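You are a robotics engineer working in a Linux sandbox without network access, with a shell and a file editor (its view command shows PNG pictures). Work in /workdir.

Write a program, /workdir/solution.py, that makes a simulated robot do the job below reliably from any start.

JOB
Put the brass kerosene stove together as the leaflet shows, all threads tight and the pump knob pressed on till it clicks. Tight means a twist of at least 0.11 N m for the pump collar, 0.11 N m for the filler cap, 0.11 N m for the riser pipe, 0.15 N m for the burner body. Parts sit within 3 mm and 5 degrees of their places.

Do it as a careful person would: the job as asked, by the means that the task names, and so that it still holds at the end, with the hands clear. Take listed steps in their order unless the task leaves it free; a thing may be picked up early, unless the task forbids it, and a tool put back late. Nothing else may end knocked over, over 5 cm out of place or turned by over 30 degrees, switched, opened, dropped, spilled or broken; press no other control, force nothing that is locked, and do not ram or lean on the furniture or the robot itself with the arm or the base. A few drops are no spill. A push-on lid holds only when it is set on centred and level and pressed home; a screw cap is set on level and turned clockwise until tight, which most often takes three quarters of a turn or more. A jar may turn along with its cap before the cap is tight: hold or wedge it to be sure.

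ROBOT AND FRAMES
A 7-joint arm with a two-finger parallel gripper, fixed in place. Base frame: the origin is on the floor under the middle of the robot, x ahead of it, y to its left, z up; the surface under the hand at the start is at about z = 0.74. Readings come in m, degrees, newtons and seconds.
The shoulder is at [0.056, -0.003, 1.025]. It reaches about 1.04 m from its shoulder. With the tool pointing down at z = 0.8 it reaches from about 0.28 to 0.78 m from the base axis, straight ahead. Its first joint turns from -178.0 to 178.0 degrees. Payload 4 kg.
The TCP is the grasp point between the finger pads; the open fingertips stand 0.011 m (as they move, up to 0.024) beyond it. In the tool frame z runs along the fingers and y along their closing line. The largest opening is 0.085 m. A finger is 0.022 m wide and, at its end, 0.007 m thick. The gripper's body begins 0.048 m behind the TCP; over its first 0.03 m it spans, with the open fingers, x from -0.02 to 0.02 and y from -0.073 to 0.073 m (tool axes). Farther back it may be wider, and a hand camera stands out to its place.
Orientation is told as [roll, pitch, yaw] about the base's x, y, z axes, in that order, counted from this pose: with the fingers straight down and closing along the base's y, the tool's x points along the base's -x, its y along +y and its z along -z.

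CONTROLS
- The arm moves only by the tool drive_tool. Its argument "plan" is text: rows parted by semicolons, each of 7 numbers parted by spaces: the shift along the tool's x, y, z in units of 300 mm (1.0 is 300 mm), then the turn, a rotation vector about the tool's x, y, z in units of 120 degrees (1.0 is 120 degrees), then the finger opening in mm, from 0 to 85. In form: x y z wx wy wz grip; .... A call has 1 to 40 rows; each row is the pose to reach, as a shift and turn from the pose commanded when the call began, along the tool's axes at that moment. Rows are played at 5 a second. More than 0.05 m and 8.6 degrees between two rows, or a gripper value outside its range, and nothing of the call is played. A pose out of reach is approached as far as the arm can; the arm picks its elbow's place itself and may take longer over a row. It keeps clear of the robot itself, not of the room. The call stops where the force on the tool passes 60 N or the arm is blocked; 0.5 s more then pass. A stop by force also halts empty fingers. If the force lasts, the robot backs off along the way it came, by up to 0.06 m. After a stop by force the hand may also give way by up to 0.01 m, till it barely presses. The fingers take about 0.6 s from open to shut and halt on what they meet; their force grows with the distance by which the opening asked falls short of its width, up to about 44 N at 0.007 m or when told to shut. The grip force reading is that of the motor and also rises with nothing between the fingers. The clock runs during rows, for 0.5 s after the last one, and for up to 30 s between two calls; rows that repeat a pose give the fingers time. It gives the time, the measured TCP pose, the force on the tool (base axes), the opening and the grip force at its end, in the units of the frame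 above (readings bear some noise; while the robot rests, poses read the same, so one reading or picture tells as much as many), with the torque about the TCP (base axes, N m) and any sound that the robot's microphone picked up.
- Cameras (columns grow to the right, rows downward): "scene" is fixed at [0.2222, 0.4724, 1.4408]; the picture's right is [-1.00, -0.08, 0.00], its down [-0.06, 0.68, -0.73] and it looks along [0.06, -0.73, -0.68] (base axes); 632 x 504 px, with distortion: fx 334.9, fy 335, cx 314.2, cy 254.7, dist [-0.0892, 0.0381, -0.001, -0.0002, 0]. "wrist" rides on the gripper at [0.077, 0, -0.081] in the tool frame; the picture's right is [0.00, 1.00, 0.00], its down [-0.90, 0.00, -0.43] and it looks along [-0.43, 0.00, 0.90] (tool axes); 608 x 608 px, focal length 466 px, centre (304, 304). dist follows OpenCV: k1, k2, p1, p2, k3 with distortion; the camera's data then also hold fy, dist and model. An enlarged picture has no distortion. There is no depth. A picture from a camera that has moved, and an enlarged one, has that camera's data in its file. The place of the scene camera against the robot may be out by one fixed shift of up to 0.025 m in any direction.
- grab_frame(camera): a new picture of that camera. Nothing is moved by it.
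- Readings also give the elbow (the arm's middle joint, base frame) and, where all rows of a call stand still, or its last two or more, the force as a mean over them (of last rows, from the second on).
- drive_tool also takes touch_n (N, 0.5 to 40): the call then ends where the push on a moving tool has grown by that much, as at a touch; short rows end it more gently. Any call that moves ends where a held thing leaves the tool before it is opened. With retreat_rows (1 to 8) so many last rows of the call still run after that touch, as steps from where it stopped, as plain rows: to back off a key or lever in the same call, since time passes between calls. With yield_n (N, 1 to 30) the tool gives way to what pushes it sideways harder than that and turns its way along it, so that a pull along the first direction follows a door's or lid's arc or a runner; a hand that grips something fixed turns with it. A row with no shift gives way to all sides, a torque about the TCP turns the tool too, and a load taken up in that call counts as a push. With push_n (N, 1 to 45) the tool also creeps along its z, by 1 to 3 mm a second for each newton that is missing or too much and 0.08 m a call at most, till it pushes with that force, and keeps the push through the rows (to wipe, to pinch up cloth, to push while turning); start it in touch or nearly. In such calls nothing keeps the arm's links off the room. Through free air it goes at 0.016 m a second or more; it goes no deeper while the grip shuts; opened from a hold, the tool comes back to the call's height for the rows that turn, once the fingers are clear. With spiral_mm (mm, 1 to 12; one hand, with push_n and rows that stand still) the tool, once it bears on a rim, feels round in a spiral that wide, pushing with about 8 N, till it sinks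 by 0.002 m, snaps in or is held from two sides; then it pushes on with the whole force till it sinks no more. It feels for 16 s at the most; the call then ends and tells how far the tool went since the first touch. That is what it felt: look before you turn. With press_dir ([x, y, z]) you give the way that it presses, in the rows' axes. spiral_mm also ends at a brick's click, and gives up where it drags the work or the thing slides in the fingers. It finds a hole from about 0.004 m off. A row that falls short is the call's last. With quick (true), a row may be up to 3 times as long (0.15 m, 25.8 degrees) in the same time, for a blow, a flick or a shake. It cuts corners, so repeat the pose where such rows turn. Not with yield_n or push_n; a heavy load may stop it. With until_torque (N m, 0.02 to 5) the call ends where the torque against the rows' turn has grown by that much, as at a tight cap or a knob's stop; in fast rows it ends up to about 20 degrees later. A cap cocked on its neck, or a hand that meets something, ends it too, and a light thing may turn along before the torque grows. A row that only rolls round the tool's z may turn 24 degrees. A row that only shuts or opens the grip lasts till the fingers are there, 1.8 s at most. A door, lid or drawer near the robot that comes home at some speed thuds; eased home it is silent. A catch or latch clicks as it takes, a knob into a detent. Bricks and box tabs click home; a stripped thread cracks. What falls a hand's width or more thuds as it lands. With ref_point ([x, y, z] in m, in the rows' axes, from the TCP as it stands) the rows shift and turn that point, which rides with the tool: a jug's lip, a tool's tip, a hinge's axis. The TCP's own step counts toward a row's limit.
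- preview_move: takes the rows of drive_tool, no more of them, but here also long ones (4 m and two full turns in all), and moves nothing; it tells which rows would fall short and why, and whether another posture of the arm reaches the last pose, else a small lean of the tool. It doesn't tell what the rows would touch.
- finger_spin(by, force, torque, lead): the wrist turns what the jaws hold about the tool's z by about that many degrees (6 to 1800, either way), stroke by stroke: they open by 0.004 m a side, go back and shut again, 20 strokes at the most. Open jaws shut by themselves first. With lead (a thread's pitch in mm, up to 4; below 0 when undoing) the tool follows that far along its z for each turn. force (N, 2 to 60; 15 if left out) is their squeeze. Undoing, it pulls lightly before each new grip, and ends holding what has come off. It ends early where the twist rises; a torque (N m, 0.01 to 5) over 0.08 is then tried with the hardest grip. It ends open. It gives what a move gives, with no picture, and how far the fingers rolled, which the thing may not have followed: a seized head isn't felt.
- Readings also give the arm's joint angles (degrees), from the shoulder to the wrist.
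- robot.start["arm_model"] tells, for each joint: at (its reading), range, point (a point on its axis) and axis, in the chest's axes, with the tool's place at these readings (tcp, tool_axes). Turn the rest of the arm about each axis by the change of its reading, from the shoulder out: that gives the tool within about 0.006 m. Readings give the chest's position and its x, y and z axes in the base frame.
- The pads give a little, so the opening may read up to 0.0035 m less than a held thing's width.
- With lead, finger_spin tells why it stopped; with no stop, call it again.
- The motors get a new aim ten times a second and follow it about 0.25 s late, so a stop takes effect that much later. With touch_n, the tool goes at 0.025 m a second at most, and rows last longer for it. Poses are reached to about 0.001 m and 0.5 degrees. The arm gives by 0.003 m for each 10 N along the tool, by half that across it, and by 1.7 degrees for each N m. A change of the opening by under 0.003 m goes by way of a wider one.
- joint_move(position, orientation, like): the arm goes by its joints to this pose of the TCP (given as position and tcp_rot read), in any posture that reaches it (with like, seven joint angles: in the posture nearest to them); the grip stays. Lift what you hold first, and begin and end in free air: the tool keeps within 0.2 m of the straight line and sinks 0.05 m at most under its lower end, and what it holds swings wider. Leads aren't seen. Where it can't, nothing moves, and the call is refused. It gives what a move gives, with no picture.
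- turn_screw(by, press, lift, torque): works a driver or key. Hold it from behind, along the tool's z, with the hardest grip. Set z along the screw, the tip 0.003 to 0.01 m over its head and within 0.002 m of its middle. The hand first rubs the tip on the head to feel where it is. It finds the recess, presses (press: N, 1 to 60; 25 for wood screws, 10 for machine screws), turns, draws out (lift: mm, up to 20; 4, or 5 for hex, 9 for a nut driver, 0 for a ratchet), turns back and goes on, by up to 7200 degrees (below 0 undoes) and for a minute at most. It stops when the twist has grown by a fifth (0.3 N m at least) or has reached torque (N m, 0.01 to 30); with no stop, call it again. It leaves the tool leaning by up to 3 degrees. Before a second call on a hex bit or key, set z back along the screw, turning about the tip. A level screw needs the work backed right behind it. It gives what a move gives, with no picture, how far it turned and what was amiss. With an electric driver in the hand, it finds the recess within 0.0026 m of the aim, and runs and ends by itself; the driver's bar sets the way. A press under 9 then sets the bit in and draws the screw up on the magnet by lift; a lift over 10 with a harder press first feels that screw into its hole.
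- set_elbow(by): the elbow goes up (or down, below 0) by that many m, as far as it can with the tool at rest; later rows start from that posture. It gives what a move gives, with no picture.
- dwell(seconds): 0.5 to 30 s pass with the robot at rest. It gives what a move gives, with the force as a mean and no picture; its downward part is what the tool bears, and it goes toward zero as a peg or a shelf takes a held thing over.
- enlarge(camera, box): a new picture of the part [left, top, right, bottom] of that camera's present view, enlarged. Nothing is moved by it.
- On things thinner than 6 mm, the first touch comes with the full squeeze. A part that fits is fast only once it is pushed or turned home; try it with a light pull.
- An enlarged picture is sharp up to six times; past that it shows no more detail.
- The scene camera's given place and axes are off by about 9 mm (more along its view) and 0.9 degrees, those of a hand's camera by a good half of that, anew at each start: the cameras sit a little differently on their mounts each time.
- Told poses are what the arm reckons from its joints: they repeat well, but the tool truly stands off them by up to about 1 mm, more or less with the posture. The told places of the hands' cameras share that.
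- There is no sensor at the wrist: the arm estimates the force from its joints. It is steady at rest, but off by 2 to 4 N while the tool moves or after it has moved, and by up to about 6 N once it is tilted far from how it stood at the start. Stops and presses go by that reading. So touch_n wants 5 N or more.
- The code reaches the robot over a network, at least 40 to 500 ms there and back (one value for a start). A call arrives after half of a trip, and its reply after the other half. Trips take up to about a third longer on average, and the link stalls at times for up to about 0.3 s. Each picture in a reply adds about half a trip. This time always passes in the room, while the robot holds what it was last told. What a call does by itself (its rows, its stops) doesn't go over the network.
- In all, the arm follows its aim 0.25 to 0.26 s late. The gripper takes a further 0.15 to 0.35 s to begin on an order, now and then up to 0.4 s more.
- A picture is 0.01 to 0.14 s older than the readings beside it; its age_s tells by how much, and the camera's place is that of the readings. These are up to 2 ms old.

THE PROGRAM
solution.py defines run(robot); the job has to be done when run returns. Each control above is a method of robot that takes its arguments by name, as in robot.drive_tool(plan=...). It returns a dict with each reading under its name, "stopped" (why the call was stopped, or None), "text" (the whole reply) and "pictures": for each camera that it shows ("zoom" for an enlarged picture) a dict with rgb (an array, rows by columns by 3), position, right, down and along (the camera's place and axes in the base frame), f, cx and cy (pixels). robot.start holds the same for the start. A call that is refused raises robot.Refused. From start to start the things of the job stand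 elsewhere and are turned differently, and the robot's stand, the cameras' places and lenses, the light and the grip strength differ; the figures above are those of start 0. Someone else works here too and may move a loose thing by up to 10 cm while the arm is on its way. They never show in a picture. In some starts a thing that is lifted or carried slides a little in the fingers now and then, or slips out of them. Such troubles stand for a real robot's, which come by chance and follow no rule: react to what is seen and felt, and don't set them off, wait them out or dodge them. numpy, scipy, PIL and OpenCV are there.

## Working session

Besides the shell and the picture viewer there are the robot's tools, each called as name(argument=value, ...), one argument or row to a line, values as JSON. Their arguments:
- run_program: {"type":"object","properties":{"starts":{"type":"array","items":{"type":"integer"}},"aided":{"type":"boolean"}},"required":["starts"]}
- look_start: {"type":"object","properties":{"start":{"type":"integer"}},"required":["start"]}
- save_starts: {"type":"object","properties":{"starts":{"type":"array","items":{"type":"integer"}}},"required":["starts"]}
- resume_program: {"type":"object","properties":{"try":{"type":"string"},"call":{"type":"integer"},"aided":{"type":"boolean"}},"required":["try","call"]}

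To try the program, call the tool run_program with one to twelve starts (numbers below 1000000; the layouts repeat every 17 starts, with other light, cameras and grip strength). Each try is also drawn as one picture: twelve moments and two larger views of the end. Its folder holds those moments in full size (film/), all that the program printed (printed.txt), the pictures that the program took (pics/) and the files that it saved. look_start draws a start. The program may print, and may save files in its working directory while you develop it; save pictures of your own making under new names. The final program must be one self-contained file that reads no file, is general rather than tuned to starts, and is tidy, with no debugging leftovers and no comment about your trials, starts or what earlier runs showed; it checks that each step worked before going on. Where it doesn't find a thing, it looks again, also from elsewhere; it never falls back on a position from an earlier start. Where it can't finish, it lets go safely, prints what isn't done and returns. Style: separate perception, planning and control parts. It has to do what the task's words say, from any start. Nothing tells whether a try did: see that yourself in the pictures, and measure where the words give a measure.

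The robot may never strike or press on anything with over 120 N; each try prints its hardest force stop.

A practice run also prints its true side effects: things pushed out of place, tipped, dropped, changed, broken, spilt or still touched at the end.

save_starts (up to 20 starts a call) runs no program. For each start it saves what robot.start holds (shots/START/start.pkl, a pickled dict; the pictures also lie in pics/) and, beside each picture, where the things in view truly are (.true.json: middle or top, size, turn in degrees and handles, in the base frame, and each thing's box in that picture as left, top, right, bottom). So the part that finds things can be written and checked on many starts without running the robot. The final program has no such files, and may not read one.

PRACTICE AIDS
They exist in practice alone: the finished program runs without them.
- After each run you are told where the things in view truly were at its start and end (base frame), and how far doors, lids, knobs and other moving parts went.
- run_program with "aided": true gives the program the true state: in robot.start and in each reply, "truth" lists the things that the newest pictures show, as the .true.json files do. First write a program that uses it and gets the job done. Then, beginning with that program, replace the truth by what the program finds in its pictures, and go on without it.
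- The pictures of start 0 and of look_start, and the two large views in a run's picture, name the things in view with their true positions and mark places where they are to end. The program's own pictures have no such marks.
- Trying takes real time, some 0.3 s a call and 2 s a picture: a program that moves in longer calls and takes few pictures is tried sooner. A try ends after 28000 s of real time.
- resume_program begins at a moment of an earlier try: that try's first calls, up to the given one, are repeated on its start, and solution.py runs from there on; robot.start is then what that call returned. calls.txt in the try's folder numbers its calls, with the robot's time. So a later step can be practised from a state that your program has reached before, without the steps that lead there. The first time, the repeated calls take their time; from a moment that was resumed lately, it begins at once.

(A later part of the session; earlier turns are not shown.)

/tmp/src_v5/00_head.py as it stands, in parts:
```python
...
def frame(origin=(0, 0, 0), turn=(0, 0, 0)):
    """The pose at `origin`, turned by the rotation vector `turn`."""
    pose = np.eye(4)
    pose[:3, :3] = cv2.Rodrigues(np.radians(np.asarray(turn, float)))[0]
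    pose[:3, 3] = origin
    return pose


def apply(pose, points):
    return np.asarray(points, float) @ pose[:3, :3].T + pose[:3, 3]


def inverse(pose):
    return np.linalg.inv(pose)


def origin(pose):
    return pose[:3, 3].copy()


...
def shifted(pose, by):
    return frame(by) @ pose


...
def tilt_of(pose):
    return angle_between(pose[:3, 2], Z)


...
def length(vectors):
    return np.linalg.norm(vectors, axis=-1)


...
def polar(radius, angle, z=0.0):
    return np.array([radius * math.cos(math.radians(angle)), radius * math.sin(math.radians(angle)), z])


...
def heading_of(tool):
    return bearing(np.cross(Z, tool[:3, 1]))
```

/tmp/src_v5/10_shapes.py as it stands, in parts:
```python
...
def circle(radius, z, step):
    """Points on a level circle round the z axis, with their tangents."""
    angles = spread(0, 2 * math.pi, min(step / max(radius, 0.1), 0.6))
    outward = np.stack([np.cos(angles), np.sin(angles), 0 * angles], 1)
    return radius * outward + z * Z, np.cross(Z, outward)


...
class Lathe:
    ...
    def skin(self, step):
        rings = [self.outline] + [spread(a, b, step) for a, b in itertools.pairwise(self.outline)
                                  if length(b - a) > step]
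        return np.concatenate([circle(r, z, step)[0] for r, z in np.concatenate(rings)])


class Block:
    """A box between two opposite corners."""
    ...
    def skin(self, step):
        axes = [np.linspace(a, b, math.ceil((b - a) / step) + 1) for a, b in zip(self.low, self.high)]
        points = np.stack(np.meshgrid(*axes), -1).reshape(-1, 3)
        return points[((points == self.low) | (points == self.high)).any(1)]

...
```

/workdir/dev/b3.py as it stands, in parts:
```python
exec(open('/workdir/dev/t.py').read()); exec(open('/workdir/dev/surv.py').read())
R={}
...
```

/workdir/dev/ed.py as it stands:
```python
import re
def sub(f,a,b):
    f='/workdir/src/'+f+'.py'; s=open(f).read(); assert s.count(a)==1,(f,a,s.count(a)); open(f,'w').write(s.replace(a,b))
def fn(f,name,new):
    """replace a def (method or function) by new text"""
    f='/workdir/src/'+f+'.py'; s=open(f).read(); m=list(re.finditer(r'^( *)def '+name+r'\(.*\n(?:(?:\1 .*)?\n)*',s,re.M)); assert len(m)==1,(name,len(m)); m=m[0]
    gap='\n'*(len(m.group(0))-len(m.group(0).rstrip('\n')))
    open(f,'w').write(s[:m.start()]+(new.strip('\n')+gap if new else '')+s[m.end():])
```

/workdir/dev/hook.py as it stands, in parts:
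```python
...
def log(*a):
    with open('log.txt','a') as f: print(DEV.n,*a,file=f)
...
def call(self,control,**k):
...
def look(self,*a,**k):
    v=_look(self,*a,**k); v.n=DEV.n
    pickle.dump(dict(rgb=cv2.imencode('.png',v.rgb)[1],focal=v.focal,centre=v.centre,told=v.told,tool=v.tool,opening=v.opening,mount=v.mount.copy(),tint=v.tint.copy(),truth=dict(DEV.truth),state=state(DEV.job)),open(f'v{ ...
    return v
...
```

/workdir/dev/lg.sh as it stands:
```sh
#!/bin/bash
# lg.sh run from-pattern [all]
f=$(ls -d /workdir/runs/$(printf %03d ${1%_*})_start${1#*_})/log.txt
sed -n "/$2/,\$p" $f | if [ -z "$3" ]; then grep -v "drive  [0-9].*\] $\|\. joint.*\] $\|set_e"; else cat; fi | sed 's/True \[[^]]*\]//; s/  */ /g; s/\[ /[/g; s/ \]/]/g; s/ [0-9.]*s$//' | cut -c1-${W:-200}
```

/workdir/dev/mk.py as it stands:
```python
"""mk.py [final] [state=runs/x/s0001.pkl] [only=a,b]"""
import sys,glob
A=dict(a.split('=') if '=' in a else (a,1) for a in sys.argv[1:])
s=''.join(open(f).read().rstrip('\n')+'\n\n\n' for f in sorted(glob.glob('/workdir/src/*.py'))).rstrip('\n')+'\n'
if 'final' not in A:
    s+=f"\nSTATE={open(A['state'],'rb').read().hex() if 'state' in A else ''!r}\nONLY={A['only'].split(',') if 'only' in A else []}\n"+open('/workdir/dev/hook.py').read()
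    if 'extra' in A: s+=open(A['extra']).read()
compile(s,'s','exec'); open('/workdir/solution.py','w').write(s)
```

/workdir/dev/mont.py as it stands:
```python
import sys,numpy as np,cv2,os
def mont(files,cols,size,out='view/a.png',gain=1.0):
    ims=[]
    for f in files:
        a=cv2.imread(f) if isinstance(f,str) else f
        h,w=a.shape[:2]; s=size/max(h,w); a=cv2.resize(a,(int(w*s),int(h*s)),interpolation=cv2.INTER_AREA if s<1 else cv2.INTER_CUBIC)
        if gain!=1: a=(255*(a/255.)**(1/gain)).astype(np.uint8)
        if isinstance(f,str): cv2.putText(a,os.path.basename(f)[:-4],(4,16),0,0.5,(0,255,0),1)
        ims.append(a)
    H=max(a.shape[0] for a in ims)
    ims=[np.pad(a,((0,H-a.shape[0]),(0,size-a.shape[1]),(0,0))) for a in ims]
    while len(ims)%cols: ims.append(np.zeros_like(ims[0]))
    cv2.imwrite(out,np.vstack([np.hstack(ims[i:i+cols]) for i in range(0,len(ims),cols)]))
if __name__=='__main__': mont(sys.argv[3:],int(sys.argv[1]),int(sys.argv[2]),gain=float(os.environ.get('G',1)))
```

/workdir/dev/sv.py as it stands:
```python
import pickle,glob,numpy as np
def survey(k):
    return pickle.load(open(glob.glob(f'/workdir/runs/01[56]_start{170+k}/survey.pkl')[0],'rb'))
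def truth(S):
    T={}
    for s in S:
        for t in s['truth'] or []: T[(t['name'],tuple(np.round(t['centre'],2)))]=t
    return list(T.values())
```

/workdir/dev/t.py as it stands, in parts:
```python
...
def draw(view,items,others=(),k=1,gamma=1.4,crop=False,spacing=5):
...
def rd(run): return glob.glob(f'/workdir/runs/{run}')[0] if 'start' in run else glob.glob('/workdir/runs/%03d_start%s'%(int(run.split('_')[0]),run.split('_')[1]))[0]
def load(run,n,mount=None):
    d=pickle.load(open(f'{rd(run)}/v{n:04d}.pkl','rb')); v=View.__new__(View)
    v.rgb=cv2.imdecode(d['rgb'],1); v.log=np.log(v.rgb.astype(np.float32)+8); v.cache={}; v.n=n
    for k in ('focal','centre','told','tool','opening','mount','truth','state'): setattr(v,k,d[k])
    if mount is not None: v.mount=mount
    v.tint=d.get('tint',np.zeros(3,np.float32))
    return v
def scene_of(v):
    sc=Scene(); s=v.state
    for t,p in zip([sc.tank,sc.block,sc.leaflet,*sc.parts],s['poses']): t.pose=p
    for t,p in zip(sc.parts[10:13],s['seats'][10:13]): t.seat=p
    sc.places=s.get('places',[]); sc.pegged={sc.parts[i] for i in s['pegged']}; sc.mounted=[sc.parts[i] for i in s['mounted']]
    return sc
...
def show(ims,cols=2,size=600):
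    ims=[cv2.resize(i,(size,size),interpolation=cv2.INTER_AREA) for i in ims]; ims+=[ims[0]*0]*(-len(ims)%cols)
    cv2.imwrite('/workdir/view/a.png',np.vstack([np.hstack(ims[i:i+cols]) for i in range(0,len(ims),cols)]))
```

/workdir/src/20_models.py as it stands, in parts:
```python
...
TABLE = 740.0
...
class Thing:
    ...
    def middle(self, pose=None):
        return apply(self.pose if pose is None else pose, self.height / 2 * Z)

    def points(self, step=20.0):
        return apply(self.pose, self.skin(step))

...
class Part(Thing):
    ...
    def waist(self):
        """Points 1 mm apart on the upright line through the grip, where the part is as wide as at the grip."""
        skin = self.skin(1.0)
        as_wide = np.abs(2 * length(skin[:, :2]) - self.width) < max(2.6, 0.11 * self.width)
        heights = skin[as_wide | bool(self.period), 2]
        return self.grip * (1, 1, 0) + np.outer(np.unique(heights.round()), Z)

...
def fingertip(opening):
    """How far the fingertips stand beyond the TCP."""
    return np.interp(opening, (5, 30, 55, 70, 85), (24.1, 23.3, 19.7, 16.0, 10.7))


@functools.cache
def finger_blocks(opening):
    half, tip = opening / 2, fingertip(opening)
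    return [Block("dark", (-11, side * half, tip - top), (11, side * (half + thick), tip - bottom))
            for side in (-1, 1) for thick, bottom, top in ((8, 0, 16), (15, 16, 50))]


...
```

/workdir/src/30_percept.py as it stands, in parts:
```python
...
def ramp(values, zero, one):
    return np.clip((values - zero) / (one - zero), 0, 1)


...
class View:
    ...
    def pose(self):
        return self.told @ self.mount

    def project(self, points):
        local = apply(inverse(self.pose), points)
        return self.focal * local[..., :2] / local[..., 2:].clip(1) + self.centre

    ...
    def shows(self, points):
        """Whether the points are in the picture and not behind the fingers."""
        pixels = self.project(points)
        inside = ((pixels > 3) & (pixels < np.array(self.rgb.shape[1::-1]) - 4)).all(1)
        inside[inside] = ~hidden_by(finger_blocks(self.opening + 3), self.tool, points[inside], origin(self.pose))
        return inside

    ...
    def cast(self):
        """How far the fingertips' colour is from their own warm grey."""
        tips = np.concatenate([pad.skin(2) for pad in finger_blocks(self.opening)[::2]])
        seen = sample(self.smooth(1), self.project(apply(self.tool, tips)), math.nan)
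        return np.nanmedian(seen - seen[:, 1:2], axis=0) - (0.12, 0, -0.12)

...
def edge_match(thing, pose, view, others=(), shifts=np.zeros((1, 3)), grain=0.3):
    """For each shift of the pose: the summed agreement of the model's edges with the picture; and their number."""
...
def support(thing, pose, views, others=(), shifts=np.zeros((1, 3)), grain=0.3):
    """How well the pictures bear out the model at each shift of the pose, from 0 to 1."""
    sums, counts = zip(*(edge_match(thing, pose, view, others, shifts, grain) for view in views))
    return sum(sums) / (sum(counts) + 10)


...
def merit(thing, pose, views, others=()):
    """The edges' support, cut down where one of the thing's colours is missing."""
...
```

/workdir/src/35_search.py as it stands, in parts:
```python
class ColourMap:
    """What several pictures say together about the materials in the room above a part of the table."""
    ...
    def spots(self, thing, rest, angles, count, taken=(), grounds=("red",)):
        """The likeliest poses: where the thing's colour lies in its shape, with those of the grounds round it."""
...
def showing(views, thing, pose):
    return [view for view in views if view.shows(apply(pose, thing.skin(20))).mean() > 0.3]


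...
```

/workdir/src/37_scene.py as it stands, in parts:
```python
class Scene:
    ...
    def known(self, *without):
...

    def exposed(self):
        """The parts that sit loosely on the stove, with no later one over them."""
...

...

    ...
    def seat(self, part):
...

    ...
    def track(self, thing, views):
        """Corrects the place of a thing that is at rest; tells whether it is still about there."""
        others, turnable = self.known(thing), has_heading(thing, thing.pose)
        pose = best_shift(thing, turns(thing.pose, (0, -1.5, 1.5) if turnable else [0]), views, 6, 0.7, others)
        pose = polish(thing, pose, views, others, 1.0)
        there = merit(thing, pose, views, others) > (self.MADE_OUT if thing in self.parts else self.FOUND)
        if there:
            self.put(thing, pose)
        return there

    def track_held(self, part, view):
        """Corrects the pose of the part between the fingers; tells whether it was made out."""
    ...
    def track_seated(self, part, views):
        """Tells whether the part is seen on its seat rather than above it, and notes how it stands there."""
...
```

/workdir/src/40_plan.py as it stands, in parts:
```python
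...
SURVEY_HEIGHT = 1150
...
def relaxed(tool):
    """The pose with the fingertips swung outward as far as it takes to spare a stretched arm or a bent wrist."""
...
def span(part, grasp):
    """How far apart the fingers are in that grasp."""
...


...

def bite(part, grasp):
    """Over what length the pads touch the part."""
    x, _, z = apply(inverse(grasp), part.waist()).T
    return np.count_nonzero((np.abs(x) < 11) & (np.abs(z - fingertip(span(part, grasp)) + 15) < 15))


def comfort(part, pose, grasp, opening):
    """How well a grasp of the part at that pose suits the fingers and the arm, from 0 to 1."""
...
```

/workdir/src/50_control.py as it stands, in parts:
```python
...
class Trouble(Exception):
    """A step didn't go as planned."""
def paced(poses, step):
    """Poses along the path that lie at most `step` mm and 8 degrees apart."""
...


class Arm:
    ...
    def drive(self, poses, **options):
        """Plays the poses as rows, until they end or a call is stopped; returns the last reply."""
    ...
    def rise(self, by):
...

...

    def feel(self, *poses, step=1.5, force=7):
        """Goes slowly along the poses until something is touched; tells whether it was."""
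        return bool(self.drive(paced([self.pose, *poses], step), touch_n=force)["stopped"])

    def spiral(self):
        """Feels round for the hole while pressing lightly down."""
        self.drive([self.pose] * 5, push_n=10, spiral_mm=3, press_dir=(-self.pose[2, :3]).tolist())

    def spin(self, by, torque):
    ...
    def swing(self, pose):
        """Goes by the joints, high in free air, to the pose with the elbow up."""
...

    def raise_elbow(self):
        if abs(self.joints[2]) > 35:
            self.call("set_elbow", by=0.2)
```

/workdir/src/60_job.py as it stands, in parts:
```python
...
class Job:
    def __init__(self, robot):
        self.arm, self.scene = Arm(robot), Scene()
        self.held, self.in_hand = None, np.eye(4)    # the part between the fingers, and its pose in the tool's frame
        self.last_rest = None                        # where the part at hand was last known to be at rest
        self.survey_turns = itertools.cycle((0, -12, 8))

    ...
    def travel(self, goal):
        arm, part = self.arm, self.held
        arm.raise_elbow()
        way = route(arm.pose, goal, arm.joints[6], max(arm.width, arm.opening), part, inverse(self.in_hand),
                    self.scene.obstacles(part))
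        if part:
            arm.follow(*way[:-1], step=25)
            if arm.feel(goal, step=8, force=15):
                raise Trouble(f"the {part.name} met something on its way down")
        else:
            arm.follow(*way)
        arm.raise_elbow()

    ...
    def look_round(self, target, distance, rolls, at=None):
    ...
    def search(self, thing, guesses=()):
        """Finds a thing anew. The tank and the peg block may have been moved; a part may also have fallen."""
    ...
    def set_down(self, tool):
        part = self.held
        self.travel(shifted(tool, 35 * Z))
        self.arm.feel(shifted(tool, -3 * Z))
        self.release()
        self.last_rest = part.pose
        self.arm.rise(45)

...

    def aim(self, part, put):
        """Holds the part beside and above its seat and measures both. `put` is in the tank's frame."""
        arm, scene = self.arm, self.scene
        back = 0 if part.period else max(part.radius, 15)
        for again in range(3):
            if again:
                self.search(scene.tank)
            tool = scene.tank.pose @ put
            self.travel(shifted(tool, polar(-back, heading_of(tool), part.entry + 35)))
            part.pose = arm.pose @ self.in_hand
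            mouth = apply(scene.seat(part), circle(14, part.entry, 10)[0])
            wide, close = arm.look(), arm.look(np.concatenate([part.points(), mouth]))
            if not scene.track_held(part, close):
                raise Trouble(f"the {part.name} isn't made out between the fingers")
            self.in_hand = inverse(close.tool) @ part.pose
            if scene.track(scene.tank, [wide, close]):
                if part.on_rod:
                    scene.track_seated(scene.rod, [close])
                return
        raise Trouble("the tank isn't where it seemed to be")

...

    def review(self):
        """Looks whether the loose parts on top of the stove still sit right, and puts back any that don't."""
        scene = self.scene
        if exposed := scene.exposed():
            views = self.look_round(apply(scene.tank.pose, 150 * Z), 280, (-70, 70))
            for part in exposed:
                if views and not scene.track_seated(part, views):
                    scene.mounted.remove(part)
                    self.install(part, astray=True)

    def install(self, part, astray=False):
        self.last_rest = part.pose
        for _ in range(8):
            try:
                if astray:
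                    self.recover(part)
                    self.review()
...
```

```bash
cd /workdir && grep -h "TRUE MOVE" runs/*/log.txt | sed 's/^[0-9]* TRUE MOVE //; s/ \[.*//' | sort | uniq -c; grep "TRUE MOVE \(stove tank\|peg\|leaf\)" runs/*/log.txt | cut -c1-200; for r in 32_75 32_80; do W=170 dev/lg.sh $r "^1 " | grep "track tank\|find tank\|TROUBLE" | grep -B0 -v "sup 0.[6-9]" | head -40; done
```

```text
     17 burner body
     19 burner thimble
     29 filler cap
     18 flame cap
      1 leaflet
     10 pan ring
     16 pump collar
     15 pump knob
     11 pump rod
     13 riser pipe
     36 spirit cup
     27 wind shield
runs/029_start49/log.txt:238 TRUE MOVE leaflet [0.639, 0.512, 0.873] [0.648, 0.517, 0.873] yaw -49.0 -50.0 tilt 0
44 TROUBLE in aim injected
119 < track tank d [0.1 -0.4 0.] sup 0.57 v[118, 119] err [-0.1 -1.2 1.5] tilt 0.0/0
136 TROUBLE in aim injected
--
211 TROUBLE in aim injected
--
289 TROUBLE in aim injected
--
332 TROUBLE in aim injected
411 TROUBLE in search the burner body isn't to be seen
438 TROUBLE in aim injected
510 < track tank False [479.2 -203.1 740.] d [0. 0. 0.] sup 0.00 v[509, 510] err [-0.3 -0.7 1.5] tilt 0.0/0
520 < find tank False [479.2 -203.1 740.] d [0. 0. 0.] err [-0.3 -0.7 1.5] tilt 0.0/0
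533 < find tank False [479.2 -203.1 740.] d [0. 0. 0.] err [-0.3 -0.7 1.5] tilt 0.0/0
533 TROUBLE in search the tank isn't to be seen
--
620 TROUBLE in aim injected
661 < track tank d [0.2 -0. 0.] sup 0.56 v[660, 661] err [-0.2 -0.9 1.5] tilt 0.0/0
676 TROUBLE in aim injected
709 < track tank d [-0.4 0.4 0.] sup 0.56 v[708, 709] err [-0.6 -0.4 1.5] tilt 0.0/0
724 < track tank d [0.2 -0.6 0.] sup 0.57 v[723, 724] err [-0.4 -1.1 1.5] tilt 0.0/0
737 TROUBLE in inspect the stove leg isn't seen on its seat
--
814 TROUBLE in aim injected
43 TROUBLE in aim injected
--
94 < track tank d [0.2 -0. 0.] sup 0.58 v[93, 94] err [1. -0.8 1.5] tilt 0.0/0
--
136 TROUBLE in aim injected
--
190 TROUBLE in aim injected
--
281 TROUBLE in aim injected
343 < track tank False [484.3 -277. 740.] d [0. 0. 0.] sup 0.49 v[342, 343] err [0.3 -0.6 1.5] tilt 0.0/0
353 < find tank False [484.3 -277. 740.] d [0. 0. 0.] err [0.3 -0.6 1.5] tilt 0.0/0
365 < find tank d [-0.2 0.3 0.] err [9.3 15.5 1.5] tilt 0.0/0
369 < track tank False [484.1 -276.7 740.] d [0. 0. 0.] sup 0.32 v[368, 369] err [9.3 15.5 1.5] tilt 0.0/0
378 < find tank False [484.1 -276.7 740.] d [0. 0. 0.] err [9.3 15.5 1.5] tilt 0.0/0
391 < find tank d [0.1 -0. 0.] err [0.2 -0.3 1.5] tilt 0.0/0
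396 < track tank False [484.2 -276.8 740.] d [0. 0. 0.] sup 0.54 v[395, 396] err [0.2 -0.3 1.5] tilt 0.0/0
396 TROUBLE in aim the tank isn't where it seemed to be
--
446 TROUBLE in aim injected
--
498 TROUBLE in aim injected
531 < track tank d [-0.3 0. 0.] sup 0.59 v[530, 531] err [0.1 -0.4 1.5] tilt 0.0/0
--
563 TROUBLE in aim injected
591 TROUBLE in grasp it slipped from the fingers
--
731 TROUBLE in aim injected
764 < track tank False [484.8 -276.5 740.] d [0. 0. 0.] sup 0.42 v[763, 764] err [0.7 -0. 1.5] tilt 0.0/0
775 < find tank False [484.8 -276.5 740.] d [0. 0. 0.] err [0.7 -0. 1.5] tilt 0.0/0
788 < find tank False [484.8 -276.5 740.] d [0. 0. 0.] err [0.7 -0. 1.5] tilt 0.0/0
788 TROUBLE in search the tank isn't to be seen
817 < track tank False [484.8 -276.5 740.] d [0. 0. 0.] sup 0.35 v[816, 817] err [0.7 -0. 1.5] tilt 0.0/0
827 < find tank False [484.8 -276.5 740.] d [0. 0. 0.] err [0.7 -0. 1.5] tilt 0.0/0
839 < find tank False [484.8 -276.5 740.] d [0. 0. 0.] err [0.7 -0. 1.5] tilt 0.0/0
839 TROUBLE in search the tank isn't to be seen
```

```bash
cd /workdir && export OMP_NUM_THREADS=1 && cat > dev/k1.py <<'E'
exec(open('/workdir/dev/t.py').read())
ims=[]
for run,ns in (('32_75',(509,510)),('32_80',(342,343)),('32_80',(368,369)),('32_80',(763,764)),('32_80',(816,817))):
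    V=[load(run,n) for n in ns]; sc=scene_of(V[1]); t=sc.tank
    print(run,ns,[(round(support(t,t.pose,[v],sc.known(t))[0],2),round(merit(t,t.pose,[v],sc.known(t)),2),edge_match(t,t.pose,v,sc.known(t))[1]) for v in V], 180-tilt_of(V[0].tool))
    ims+=[draw(v,[(t,t.pose)],sc.known(t)) for v in V]
for run,a,b in (('32_75',511,520),('32_75',521,533),('32_80',765,775),('32_80',776,788)):
    V=[load(run,n) for n in range(a,b+1) if os.path.exists(f'{rd(run)}/v{n:04d}.pkl')]; sc=scene_of(V[1]); t=sc.tank
    print(run,a,[(v.n,round(support(t,t.pose,[v],sc.known(t))[0],2),round(merit(t,t.pose,[v],sc.known(t)),2)) for v in V])
    cm=ColourMap(V,t.middle(),300)
    print([origin(p) for p in cm.spots(t,frame(TABLE*Z),range(0,360,5),4,sc.known(t,*sc.mounted))],origin(t.pose),[(o.name,o.middle().round()) for o in sc.known(t,*sc.mounted) if length((o.middle()-t.middle())[:2])<100])
ims+=[draw(v,[(t,t.pose)],sc.known(t)) for v in V[:2]]
show(ims,4,400)
E
timeout 300 python3 dev/k1.py
```

```text
32_75 (509, 510) [(np.float64(0.0), np.float64(0.0), 0), (np.float64(0.0), np.float64(0.0), 0)] 47.80031651247114
32_80 (342, 343) [(np.float64(0.49), np.float64(0.0), 28), (np.float64(0.0), np.float64(0.0), 0)] 55.802134977619716
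32_80 (368, 369) [(np.float64(0.32), np.float64(0.0), 35), (np.float64(0.0), np.float64(0.0), 0)] 56.00052975488812
32_80 (763, 764) [(np.float64(0.41), np.float64(0.41), 261), (np.float64(0.4), np.float64(0.4), 260)] 47.90031540409444
32_80 (816, 817) [(np.float64(0.31), np.float64(0.31), 284), (np.float64(0.37), np.float64(0.37), 181)] 47.80071214992674
32_75 511 [(513, np.float64(0.2), np.float64(0.02)), (516, np.float64(0.17), np.float64(0.01)), (520, np.float64(0.2), np.float64(0.01))]
[array([ 639.23, -247.11,  740.  ]), array([ 639.23, -219.11,  740.  ])] [ 479.23 -203.11  740.  ] [('wind shield', array([ 512., -203.,  981.]))]
32_75 521 [(523, np.float64(0.21), np.float64(0.0)), (526, np.float64(0.19), np.float64(0.01)), (529, np.float64(0.13), np.float64(0.01)), (533, np.float64(0.14), np.float64(0.01))]
[array([ 635.23, -239.11,  740.  ]), array([ 635.23, -267.11,  740.  ]), array([ 659.23, -311.11,  740.  ])] [ 479.23 -203.11  740.  ] [('wind shield', array([ 512., -203.,  981.]))]
32_80 765 [(768, np.float64(0.44), np.float64(0.44)), (771, np.float64(0.48), np.float64(0.48)), (775, np.float64(0.47), np.float64(0.47))]
[array([ 484.78, -276.47,  740.  ]), array([ 480.78, -300.47,  740.  ]), array([ 504.78, -260.47,  740.  ]), array([ 460.78, -260.47,  740.  ])] [ 484.78 -276.47  740.  ] [('stove leg', array([ 397., -243.,  926.]))]
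32_80 776 [(778, np.float64(0.47), np.float64(0.47)), (781, np.float64(0.43), np.float64(0.43)), (784, np.float64(0.41), np.float64(0.41)), (788, np.float64(0.46), np.float64(0.46))]
[array([ 484.78, -272.47,  740.  ]), array([ 488.78, -296.47,  740.  ]), array([ 460.78, -288.47,  740.  ]), array([ 460.78, -256.47,  740.  ])] [ 484.78 -276.47  740.  ] [('stove leg', array([ 397., -243.,  926.]))]
```

View /workdir/view/a.png

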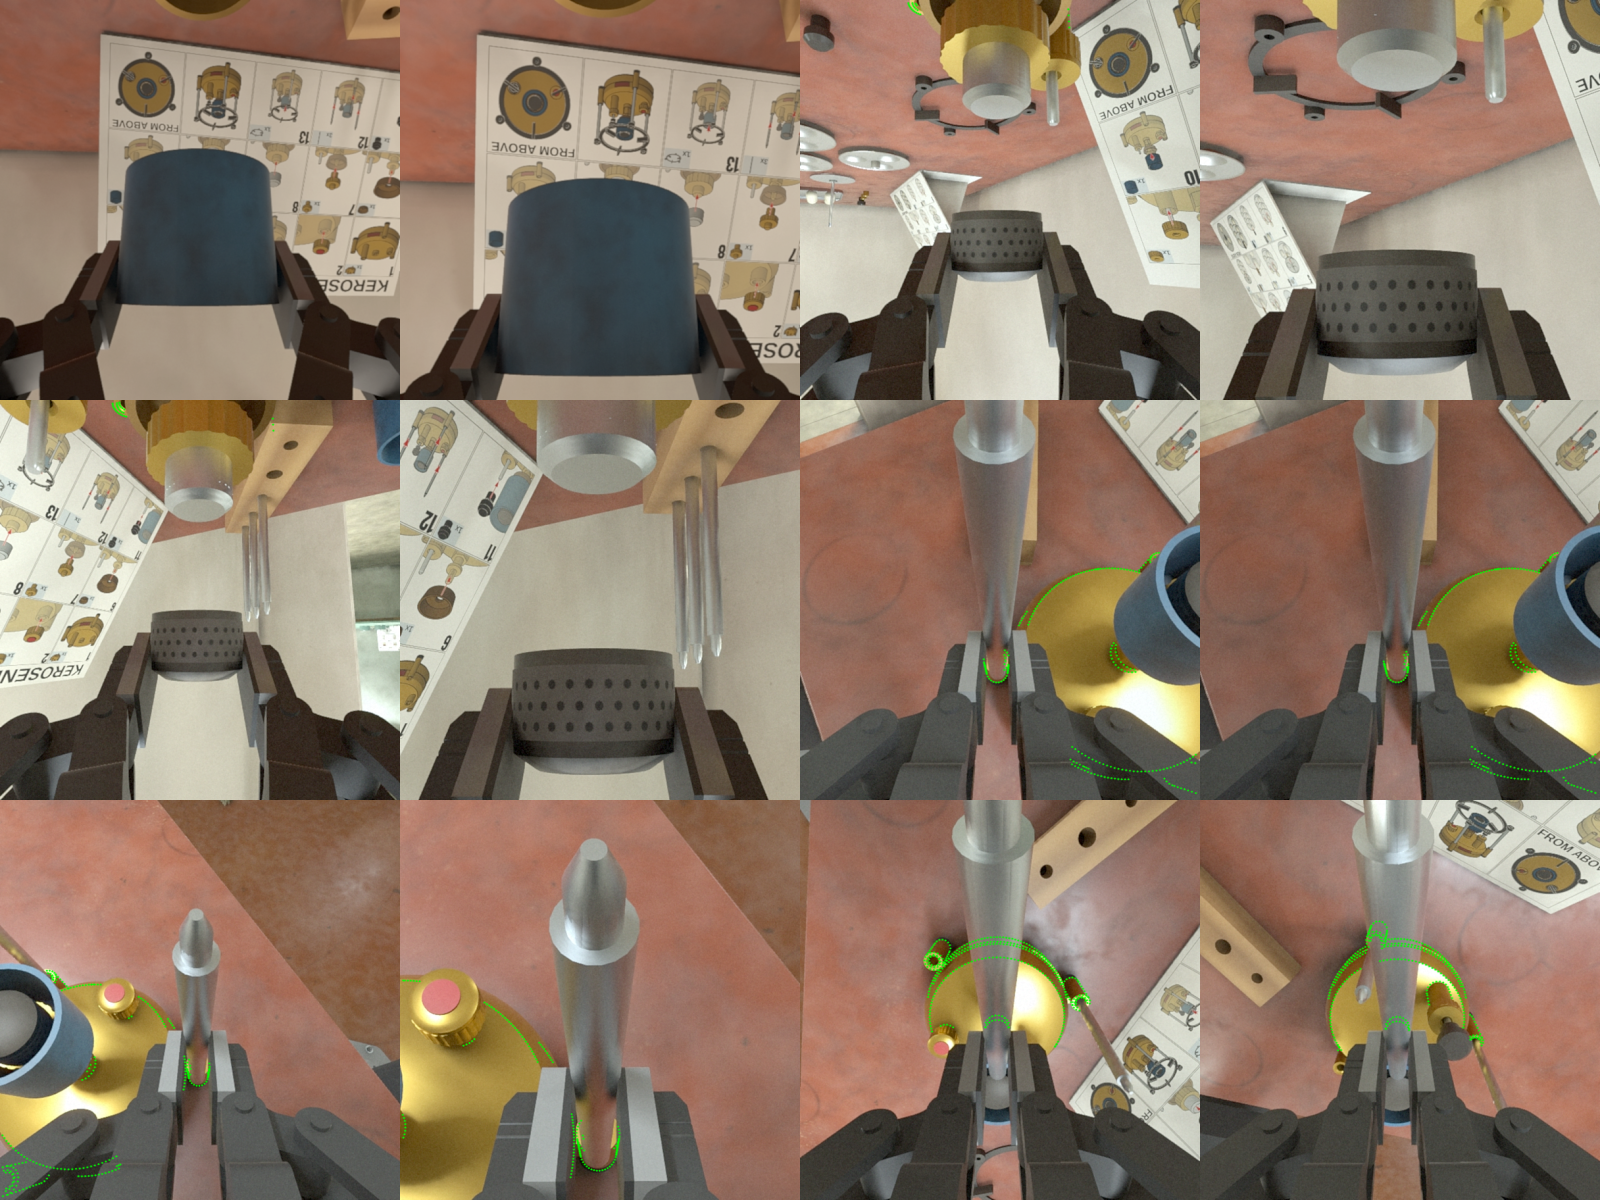

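```bash
cd /workdir && export OMP_NUM_THREADS=1 && cp -r src /tmp/src_v6 && cat src/10_shapes.py | sed -n 55,106p && cat > dev/k2.py <<'E'
exec(open('/workdir/dev/t.py').read())
ims=[]
def link(opening):
    half,tip=opening/2,fingertip(opening)
    return [Block("dark",(-18,side*(half+5),tip-back-60),(18,side*(half+out),tip-back)) for side in(-1,1) for out,back in ((30,45),(55,68))]
for run,n in (('32_75',509),('32_80',342),('32_80',763),('32_68',300)):
    v=load(run,n); im=draw(v,[])
    for b in finger_blocks(v.opening+3)+link(v.opening):
        cv2.polylines(im,[cv2.convexHull(v.project(apply(v.tool,b.skin(50))).astype(np.int32))],True,(0,255,0))
    ims.append(im)
v=load('32_68',326); im=draw(v,[])
for b in finger_blocks(v.opening+3)+link(v.opening):
    cv2.polylines(im,[cv2.convexHull(v.project(apply(v.tool,b.skin(50))).astype(np.int32))],True,(0,255,0))
ims[3]=im
show(ims,4,380)
E
timeout 100 python3 dev/k2.py
```

```text
        for side in (-1, 1):
            t = (side * np.sqrt(np.maximum(square, 0)) - b) / a
            hit = p + t * d
            out, up = np.hypot(hit[0], hit[1]) - start[:, 0], hit[2] - start[:, 1]
            along = up * nr - out * nz
            on_face = (np.abs(out * nr + up * nz) < 0.05) & (along >= 0) & (along <= length(run))
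            between = (t * length(eye - points)[:, None] > 0.3) & (t < 1)
            hidden |= (pierced & on_face & between).any(1)
        return hidden

    def skin(self, step):
        rings = [self.outline] + [spread(a, b, step) for a, b in itertools.pairwise(self.outline)
                                  if length(b - a) > step]
        return np.concatenate([circle(r, z, step)[0] for r, z in np.concatenate(rings)])


class Block:
    """A box between two opposite corners."""

    def __init__(self, colour, corner, opposite, pose=np.eye(4)):
        self.colour, self.pose, self.rough = colour, pose, False
        self.low, self.high = np.sort(np.array([corner, opposite], float), axis=0)
        self.corners = np.array(list(itertools.product(*zip(self.low, self.high))))

    def edges(self, eye, step):
        lines = [(spread(a, b, step), unit(b - a)) for a, b in itertools.combinations(self.corners, 2)
                 if np.count_nonzero(a - b) == 1]
        return stacked((points, np.tile(along, (len(points), 1))) for points, along in lines)

    def hides(self, points, eye):
        ray = eye - points + 1e-9
        first, second = (self.low + 0.1 - points) / ray, (self.high - 0.1 - points) / ray
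        return np.minimum(first, second).max(1).clip(0) < np.maximum(first, second).min(1).clip(None, 1)

    def skin(self, step):
        axes = [np.linspace(a, b, math.ceil((b - a) / step) + 1) for a, b in zip(self.low, self.high)]
        points = np.stack(np.meshgrid(*axes), -1).reshape(-1, 3)
        return points[((points == self.low) | (points == self.high)).any(1)]

    def distance(self, points):
        """How far the points are from the box; below zero inside it."""
        out = np.asfortranarray(np.maximum(self.low - points, points - self.high))
        return length(out.clip(0)) + out.max(-1).clip(None, 0)


def hidden_by(shapes, pose, points, eye):
    hidden = np.zeros(len(points), bool)
    for shape in shapes:
        back = inverse(pose @ shape.pose)
        hidden |= shape.hides(apply(back, points), apply(back, eye))
    return hidden
```

View /workdir/view/a.png

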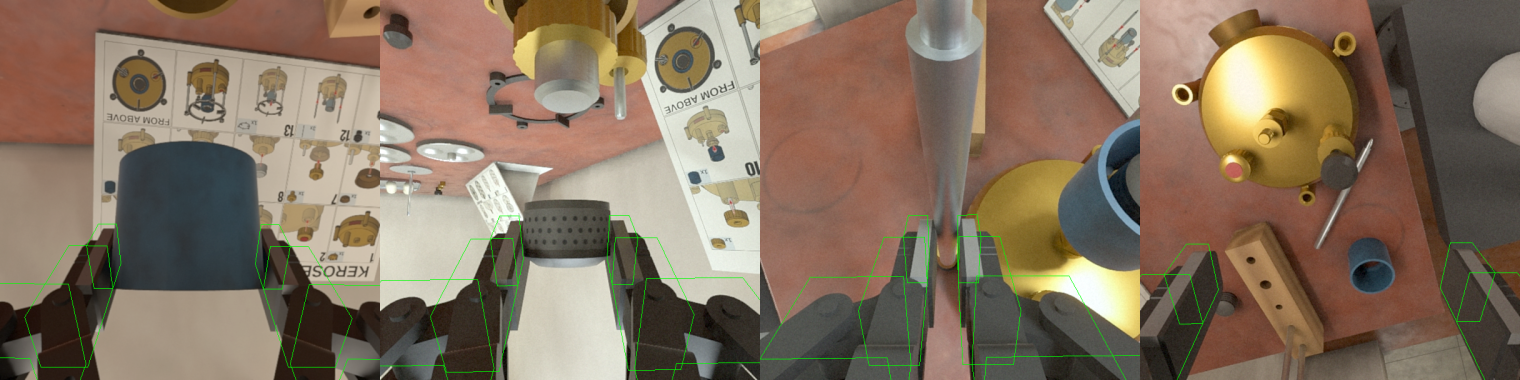

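```bash
cd /workdir && export OMP_NUM_THREADS=1 && cat > /tmp/e1.py <<'E'
import sys; sys.path.append('/workdir/dev')
from ed import *
sub('20_models',"for side in (-1, 1) for thick, bottom, top in ((8, 0, 16), (15, 16, 50))]","for thick, bottom, top in ((8, 0, 16), (15, 16, 50), (30, 47, 100)) for side in (-1, 1)]")
sub('20_models','''def finger_blocks(opening):
''','''def finger_blocks(opening):
    """The two fingertips, the fingers and their knuckles, in the tool's frame."""
''')
sub('30_percept',"finger_blocks(self.opening)[::2]","finger_blocks(self.opening)[:2]")
fn('50_control','feel','''
    def feel(self, *poses, step=1.5, force=7):
        """Goes slowly along the poses until something is touched; tells whether it was."""
        touched = bool(self.drive(paced([self.pose, *poses], step), touch_n=force)["stopped"])
        if not touched and length(origin(self.pose) - origin(poses[-1])) > 15:
            raise Trouble("the hand didn't get there: out of reach")
        return touched
''')
fn('50_control','raise_elbow','''
    def raise_elbow(self):
        if abs(self.joints[2]) > 35:
            self.call("set_elbow", by=0.2)

    def untwist(self):
        """Passing over the shoulder, the upper arm can turn right round; this is undone high in free air."""
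        if abs(self.joints[2]) > 90:
            self.rise(SURVEY_HEIGHT - self.pose[2, 3])
            self.swing(relaxed(self.pose))
''')
sub('60_job','''        arm.raise_elbow()
        way = route''','''        arm.raise_elbow()
        arm.untwist()
        way = route''')
fn('60_job','aim','''
    def aim(self, part, put):
        """Holds the part beside and above its seat and measures both. `put` is in the tank's frame."""
        arm, scene, tank = self.arm, self.scene, self.scene.tank
        tool, back = tank.pose @ put, 0 if part.period else max(part.radius, 15)
        self.travel(shifted(tool, polar(-back, heading_of(tool), part.entry + 35)))
        part.pose = arm.pose @ self.in_hand
        mouth = apply(scene.seat(part), circle(14, part.entry, 10)[0])
        wide, close = arm.look(), arm.look(np.concatenate([part.points(), mouth]))
        if not scene.track_held(part, close):
            raise Trouble(f"the {part.name} isn't made out between the fingers")
        self.in_hand = inverse(close.tool) @ part.pose
        if not (showing([wide], tank, tank.pose) and scene.track(tank, [wide, close]) or self.reviewed):
            raise Trouble("the tank isn't made out")
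        if part.on_rod:
            scene.track_seated(scene.rod, [close])
''')
fn('60_job','review','''
    def review(self):
        """Looks whether the stove still stands there with its loose parts on, and puts back any that aren't."""
        scene, tank = self.scene, self.scene.tank
        for again in range(2):
            if again:
                self.search(tank)
            views = self.look_round(apply(tank.pose, 150 * Z), 280, (-70, 70))
            if views and scene.track(tank, views):
                break
        for part in scene.exposed():
            if views and not scene.track_seated(part, views):
                scene.mounted.remove(part)
                self.install(part, astray=True)
        self.reviewed = True
''')
sub('60_job','''        self.last_rest = part.pose
        for _ in range(8):''','''        self.last_rest, self.reviewed = part.pose, False
        for _ in range(8):''')
sub('60_job','''        self.survey_turns =''','''        self.reviewed = False                        # whether the stove has been looked over for the part at hand
        self.survey_turns =''')
E
python3 /tmp/e1.py && cat > dev/k3.py <<'E'
exec(open('/workdir/dev/t.py').read())
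import collections
R=collections.defaultdict(list)
for run in sys.argv[1:]:
    name=None
    for l in open(rd(run)+'/log.txt'):
        if '=====' in l: name=' '.join(l.split()[2:-1])
        m=re.search(r'< track tank .* v\[(\d+), (\d+)\]',l)
        if m:
            V=[load(run,int(n)) for n in m.groups()]; sc=scene_of(V[1]); t=sc.tank
            R[name].append((V[0].shows(apply(t.pose,t.skin(20))).mean(),merit(t,t.pose,V,sc.known(t)),180-tilt_of(V[0].tool)))
for k,v in R.items(): print(k,' '.join(f'{a:.2f}/{b:.2f}'+(f'@{c:.0f}' if c>5 else '') for a,b,c in v))
E
timeout 500 python3 dev/k3.py 29_40 29_44 29_48 29_50 31_46 31_53 31_64 32_75 32_80
```

```text
filler cap 0.68/0.54 0.75/0.65 0.71/0.60@8 0.83/0.54 0.64/0.57 0.83/0.47 0.75/0.57 0.89/0.52@48 0.59/0.52
riser pipe 0.98/0.62 0.81/0.63 0.87/0.49 0.88/0.50 0.99/0.63 0.87/0.52 0.87/0.60 0.69/0.76@56 0.99/0.57
pump rod 0.98/0.76 0.76/0.76 1.00/0.71 0.77/0.68 0.97/0.68 1.00/0.70 0.78/0.67 1.00/0.76 0.98/0.58
pump collar 0.97/0.71 0.76/0.74 1.00/0.67 0.74/0.70 0.93/0.66 0.99/0.68 0.75/0.71 0.59/0.64@48 0.93/0.57
spirit cup 1.00/0.65 0.96/0.72 0.98/0.76@8 0.87/0.61 1.00/0.68 0.86/0.79 0.96/0.74 1.00/0.53 0.98/0.69
burner body 1.00/0.72 0.99/0.77 0.97/0.78 0.94/0.75 0.99/0.79@16 1.00/0.81@8 1.00/0.76 0.97/0.80@16
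burner thimble 1.00/0.70@8 0.99/0.80 1.00/0.81 0.98/0.78 1.00/0.83 0.95/0.80 0.99/0.76 1.00/0.79
flame cap 1.00/0.77 1.00/0.81 1.00/0.81 0.98/0.76 0.97/0.82@8 0.94/0.82 1.00/0.77 0.10/0.00@56 0.10/0.00@56 0.10/0.00@56 0.23/0.61@48
wind shield 1.00/0.75 0.99/0.77 0.94/0.80 0.91/0.74 1.00/0.82 0.88/0.77 0.99/0.72 0.00/0.00@48 1.00/0.78 1.00/0.52
pump knob 0.80/0.78 0.74/0.84 0.93/0.70 0.76/0.78 0.95/0.68 0.77/0.71@16 0.76/0.79 0.93/0.71 0.95/0.59
stove leg 0.59/0.80 0.93/0.67 0.95/0.67 1.00/0.74 0.83/0.72@8 0.98/0.67 0.82/0.73 0.67/0.73 0.97/0.64 0.95/0.67 0.81/0.61 0.74/0.65 0.96/0.70 0.93/0.71 0.45/0.79 0.87/0.73 0.87/0.70 0.78/0.71 1.00/0.73@8 0.83/0.72@8 0.78/0.66@16 0.78/0.76 0.72/0.55@48 0.39/0.54@64 0.39/0.53@64 0.98/0.71@48 0.92/0.67 0.38/0.59@48 0.63/0.53@48 0.73/0.38@48 0.85/0.54@48
pan ring 1.00/0.72@16 0.95/0.76@8 0.64/0.73@32 1.00/0.74@16 0.66/0.61@32 0.98/0.75@24 0.82/0.57 0.96/0.70 0.66/0.64@32
```

```bash
cd /workdir && export OMP_NUM_THREADS=1 && cat > /tmp/e2.py <<'E'
import sys; sys.path.append('/workdir/dev')
from ed import *
sub('37_scene',"(self.MADE_OUT if thing in self.parts else self.FOUND)","(self.FOUND if thing is self.block else self.MADE_OUT)")
fn('40_plan','bite','''
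def bite(part, grasp):
    """Over what length the pads touch the part; their very ends count for less."""
    x, _, z = apply(inverse(grasp), part.waist()).T
    inside = fingertip(span(part, grasp)) - z
    return ramp(inside, -0.5, 2)[(np.abs(x) < 11) & (inside < 30)].sum()
''')
E
python3 /tmp/e2.py; cat dev/p1.py; (timeout 400 python3 dev/p1.py 0 1 2 3 4 5 6 7 8 > /tmp/a1 &  timeout 400 python3 dev/p1.py 10 11 12 13 14 15 16 > /tmp/a2; wait); cat /tmp/a1 /tmp/a2 | cut -c1-260
```

```text
exec(open('/workdir/dev/t.py').read())
for k in map(int,sys.argv[1:]):
    sc=Scene(); f=f'dev/cal/scene{k}.pkl'; TH=[sc.tank,sc.block,sc.leaflet,*sc.parts]
    for t,p in zip(TH,pickle.load(open(f,'rb'))): t.pose=p
    out=''; t0=time.time()
    for p in sc.parts:
        if p.pose is not None:
            ob=sc.obstacles(p); pl=plan_transfer(p,p.pose,[sc.seat(p)],ob)
            if pl is None: out+=f' {p.name}:NONE{origin(p.pose)[:2].round()}'
            else:
                a,b=pl.source@pl.grasp,pl.target@pl.grasp
                l=angle_between(a[:3,2],-Z); c=clearance(a,pl.opening,ob,99),clearance(b,p.width+12,ob,99)
                if l>1 or min(c)<6: out+=f' {p.name.split()[0][0]}{p.name.split()[1][:3]}:L{l:.0f},c{c[0]:.0f}/{c[1]:.0f}'
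        else: out+=f' {p.name}?'
        p.pose=sc.seat(p)
    print(k,'tank r',round(length((origin(sc.tank.pose)-SHOULDER)[:2])),out,round(time.time()-t0),flush=True)
0 tank r 269  bthi:L8,c84/4 3
1 tank r 492  bthi:L0,c68/4 prin:L24,c99/26 3
2 tank r 514  bbod:L16,c54/9 bthi:L0,c70/4 pkno:L16,c99/11 prin:L24,c85/26 4
3 tank r 447  bthi:L0,c43/4 pkno:L8,c51/11 3
4 tank r 541  bthi:L24,c30/4 prin:L8,c83/22 3
5 tank r 513  bthi:L0,c16/4 prin:L32,c61/18 4
6 tank r 439  bthi:L8,c25/4 prin:L16,c99/18 3
7 tank r 467  bthi:L8,c87/4 prin:L8,c99/22 3
8 tank r 387  bthi:L0,c60/4 prin:L16,c99/18 3
10 tank r 451  bthi:L0,c49/4 sleg:L8,c9/40 prin:L8,c99/19 4
11 tank r 408  bthi:L8,c64/4 fcap:L8,c28/8 pkno:L8,c21/8 3
12 tank r 506  bbod:L16,c99/9 bthi:L0,c46/4 fcap:L8,c21/8 prin:L32,c99/18 4
13 tank r 655  bthi:L0,c38/4 fcap:L8,c28/8 sleg:L8,c9/34 sleg:L16,c10/40 sleg:L16,c99/41 5
14 tank r 479  fcap:L8,c47/10 scup:L8,c27/10 bthi:L0,c98/4 prin:L32,c99/28 4
15 tank r 445  bthi:L0,c93/4 pkno:L8,c71/8 prin:L8,c99/22 4
16 tank r 494  bthi:L0,c99/4 prin:L16,c99/18 3
```

```bash
cd /workdir && python3 - <<'E'
import pickle
s=pickle.load(open('runs/032_start68/v0348.pkl','rb'))['state']; print(s['mounted'],s['pegged'],s['opening'])
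pickle.dump(s,open('/tmp/s.pkl','wb'))
E
python3 dev/mk.py state=/tmp/s.pkl "only=stove leg"
```

```text
[0, 1, 2, 3, 9] [11, 12] 22
```

resume_program(
  try="032_start68",
  call=348,
  aided=true,
)

```text
start 68: the program ran to its end; ended at 1299 s after 84 calls; force stops 0; side effects: none; picture: runs/033_start68/film.png
truly, at the start (base frame, m): stove tank middle [0.318, -0.063, 0.803], turned 176.0 degrees; pump rod middle [0.429, 0.131, 0.79], turned -89.0 degrees; spirit cup middle [0.375, -0.29, 0.747], turned 86.0 degrees; burner thimble middle [0.28, -0.415, 0.748], turned -143.0 degrees; flame cap middle [0.527, 0.177, 0.752], turned 168.0 degrees; wind shield middle [0.285, 0.165, 0.765], turned -163.0 degrees; stove leg middle [0.428, 0.176, 0.835], turned -89.0 degrees; stove leg middle [0.427, 0.221, 0.835], turned -89.0 degrees; stove leg middle [0.426, 0.266, 0.835], turned -89.0 degrees; pan ring middle [0.611, -0.411, 0.75], turned 50.0 degrees; filler cap middle [0.306, -0.208, 0.75], turned 53.0 degrees; riser pipe middle [0.429, 0.086, 0.809], turned -89.0 degrees; pump collar middle [0.393, -0.212, 0.748], turned 27.0 degrees; burner body middle [0.547, -0.168, 0.761], turned -3.0 degrees; pump knob middle [0.421, -0.457, 0.753], turned 16.0 degrees; leaflet middle [0.729, -0.013, 0.873], turned -92.0 degrees
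truly, at the end (base frame, m): stove tank middle [0.318, -0.063, 0.803], turned 176.0 degrees; pump rod middle [0.268, -0.042, 0.853], turned -155.0 degrees; spirit cup middle [0.328, -0.162, 0.767], turned -178.0 degrees; burner thimble middle [0.28, -0.415, 0.748], turned -143.0 degrees; flame cap middle [0.527, 0.177, 0.752], turned 168.0 degrees; wind shield middle [0.285, 0.165, 0.765], turned -163.0 degrees; stove leg middle [0.323, 0.02, 0.851], turned 111.0 degrees; stove leg middle [0.232, -0.116, 0.851], turned -153.0 degrees; stove leg middle [0.395, -0.126, 0.851], turned -155.0 degrees; pan ring middle [0.611, -0.411, 0.75], turned 50.0 degrees; filler cap middle [0.369, -0.048, 0.826], turned 101.0 degrees; riser pipe middle [0.317, -0.074, 0.844], turned -132.0 degrees; pump collar middle [0.269, -0.042, 0.863], turned 44.0 degrees; burner body middle [0.547, -0.168, 0.761], turned -3.0 degrees; pump knob middle [0.268, -0.042, 0.9], turned 53.0 degrees; leaflet middle [0.729, -0.013, 0.873], turned -92.0 degrees
Not put on: spirit cup, burner body, burner thimble, flame cap, wind shield, pan ring.
```

```bash
cd /workdir && W=140 dev/lg.sh 33_68 "^1 " all | head -24; python3 dev/mk.py
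```

```text
1 . set_e {'by': 0.2} 1115.3 [342.8 110.6 819.2] [10.3 -9.9 45.7] F [1.8 1.1 0.] w 22.4 j [-164. -94.] ['out of reach, approached as far as 
2 . drive 1120.7 [342.2 110.7 1150.4] [10.1 -10. 45.6] F [2.3 1.2 -0.2] w 22.4 j [-139. -140.] 
3 . joint 1123.8 [355.1 96.7 1136.] [11.9 -8.3 45.4] F [2.9 0.8 -0.8] w 22.4 j [-92. -126.] 
4 . joint 1126.6 [353.6 103.2 1131.6] [11.4 -6.6 45.5] F [2.4 1.1 0.5] w 22.4 j [-64. -143.] 
5 . joint 1129.0 [348.6 109.6 1137.8] [10.1 -7.3 45.7] F [2.2 0.6 -0.1] w 22.4 j [-47. -140.] 
6 . joint 1132.0 [342.5 110.3 1150.5] [10.2 -10.1 45.7] F [3. 0. -1.] w 22.4 j [-4. -140.] 
7 . drive 1134.8 [321.5 88.4 818.4] [9.9 -1.9 46.5] F [2.6 1. 0.3] w 22.4 j [-2. -127.] 
9 < track stove leg d [0.2 0.2 0.] sup 0.72 v[8, 9] err [-1.3 1.3 -0.2] tilt 90.0/90
9 > grasp stove leg
10 . drive 1137.1 [323. 90.3 802.2] [9.9 -1.9 46.5] F [3.3 1.2 -0.3] w 22.4 j [-3. -126.] 
11 . drive {'touch_n': 10} 1139.7 [322.6 89.9 767.5] [9.9 -1.9 47.] F [3.1 1.4 0.9] w 22.4 j [-5. -123.] 
12 . drive 1141.1 [322.7 90. 767.7] [10.1 -2. 47.] F [2.9 0.9 -0.7] w 9.5 j [-5. -123.] 
13 . drive 1143.2 [323.2 89.6 817.9] [10.1 -2.1 47.] F [2.3 -0.4 -1.6] w 9.5 j [-2. -126.] 
13 > set_down 
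14 . drive 1150.0 [352.4 -331.4 864.7] [0.3 -1.9 -160.1] F [3.8 0.3 -0.3] w 9.5 j [1. 67.] 
15 . drive {'touch_n': 15} 1153.2 [353.5 -330. 803.5] [-0.2 -2.1 -160.1] F [2.8 0.2 -0.5] w 9.5 j [1. 66.] 
16 . drive {'touch_n': 7} 1159.1 [353.9 -331.4 767.8] [-0.1 -2. -160.2] F [1.6 2.9 4.5] w 9.5 j [1. 66.] 
16 > release 
17 . drive 1160.8 [353.9 -331.4 767.8] [-0.2 -2.1 -160.2] F [3.1 1.6 0.6] w 22.1 j [1. 66.] 
18 . drive 1162.2 [353.5 -330.8 810.5] [-0.1 -2. -160.1] F [2.1 1.3 -1.2] w 22.1 j [1. 66.] 
18 > search stove leg
18 > search_part stove leg
18 > colour_maps stove leg
18 > look_closely stove leg
```

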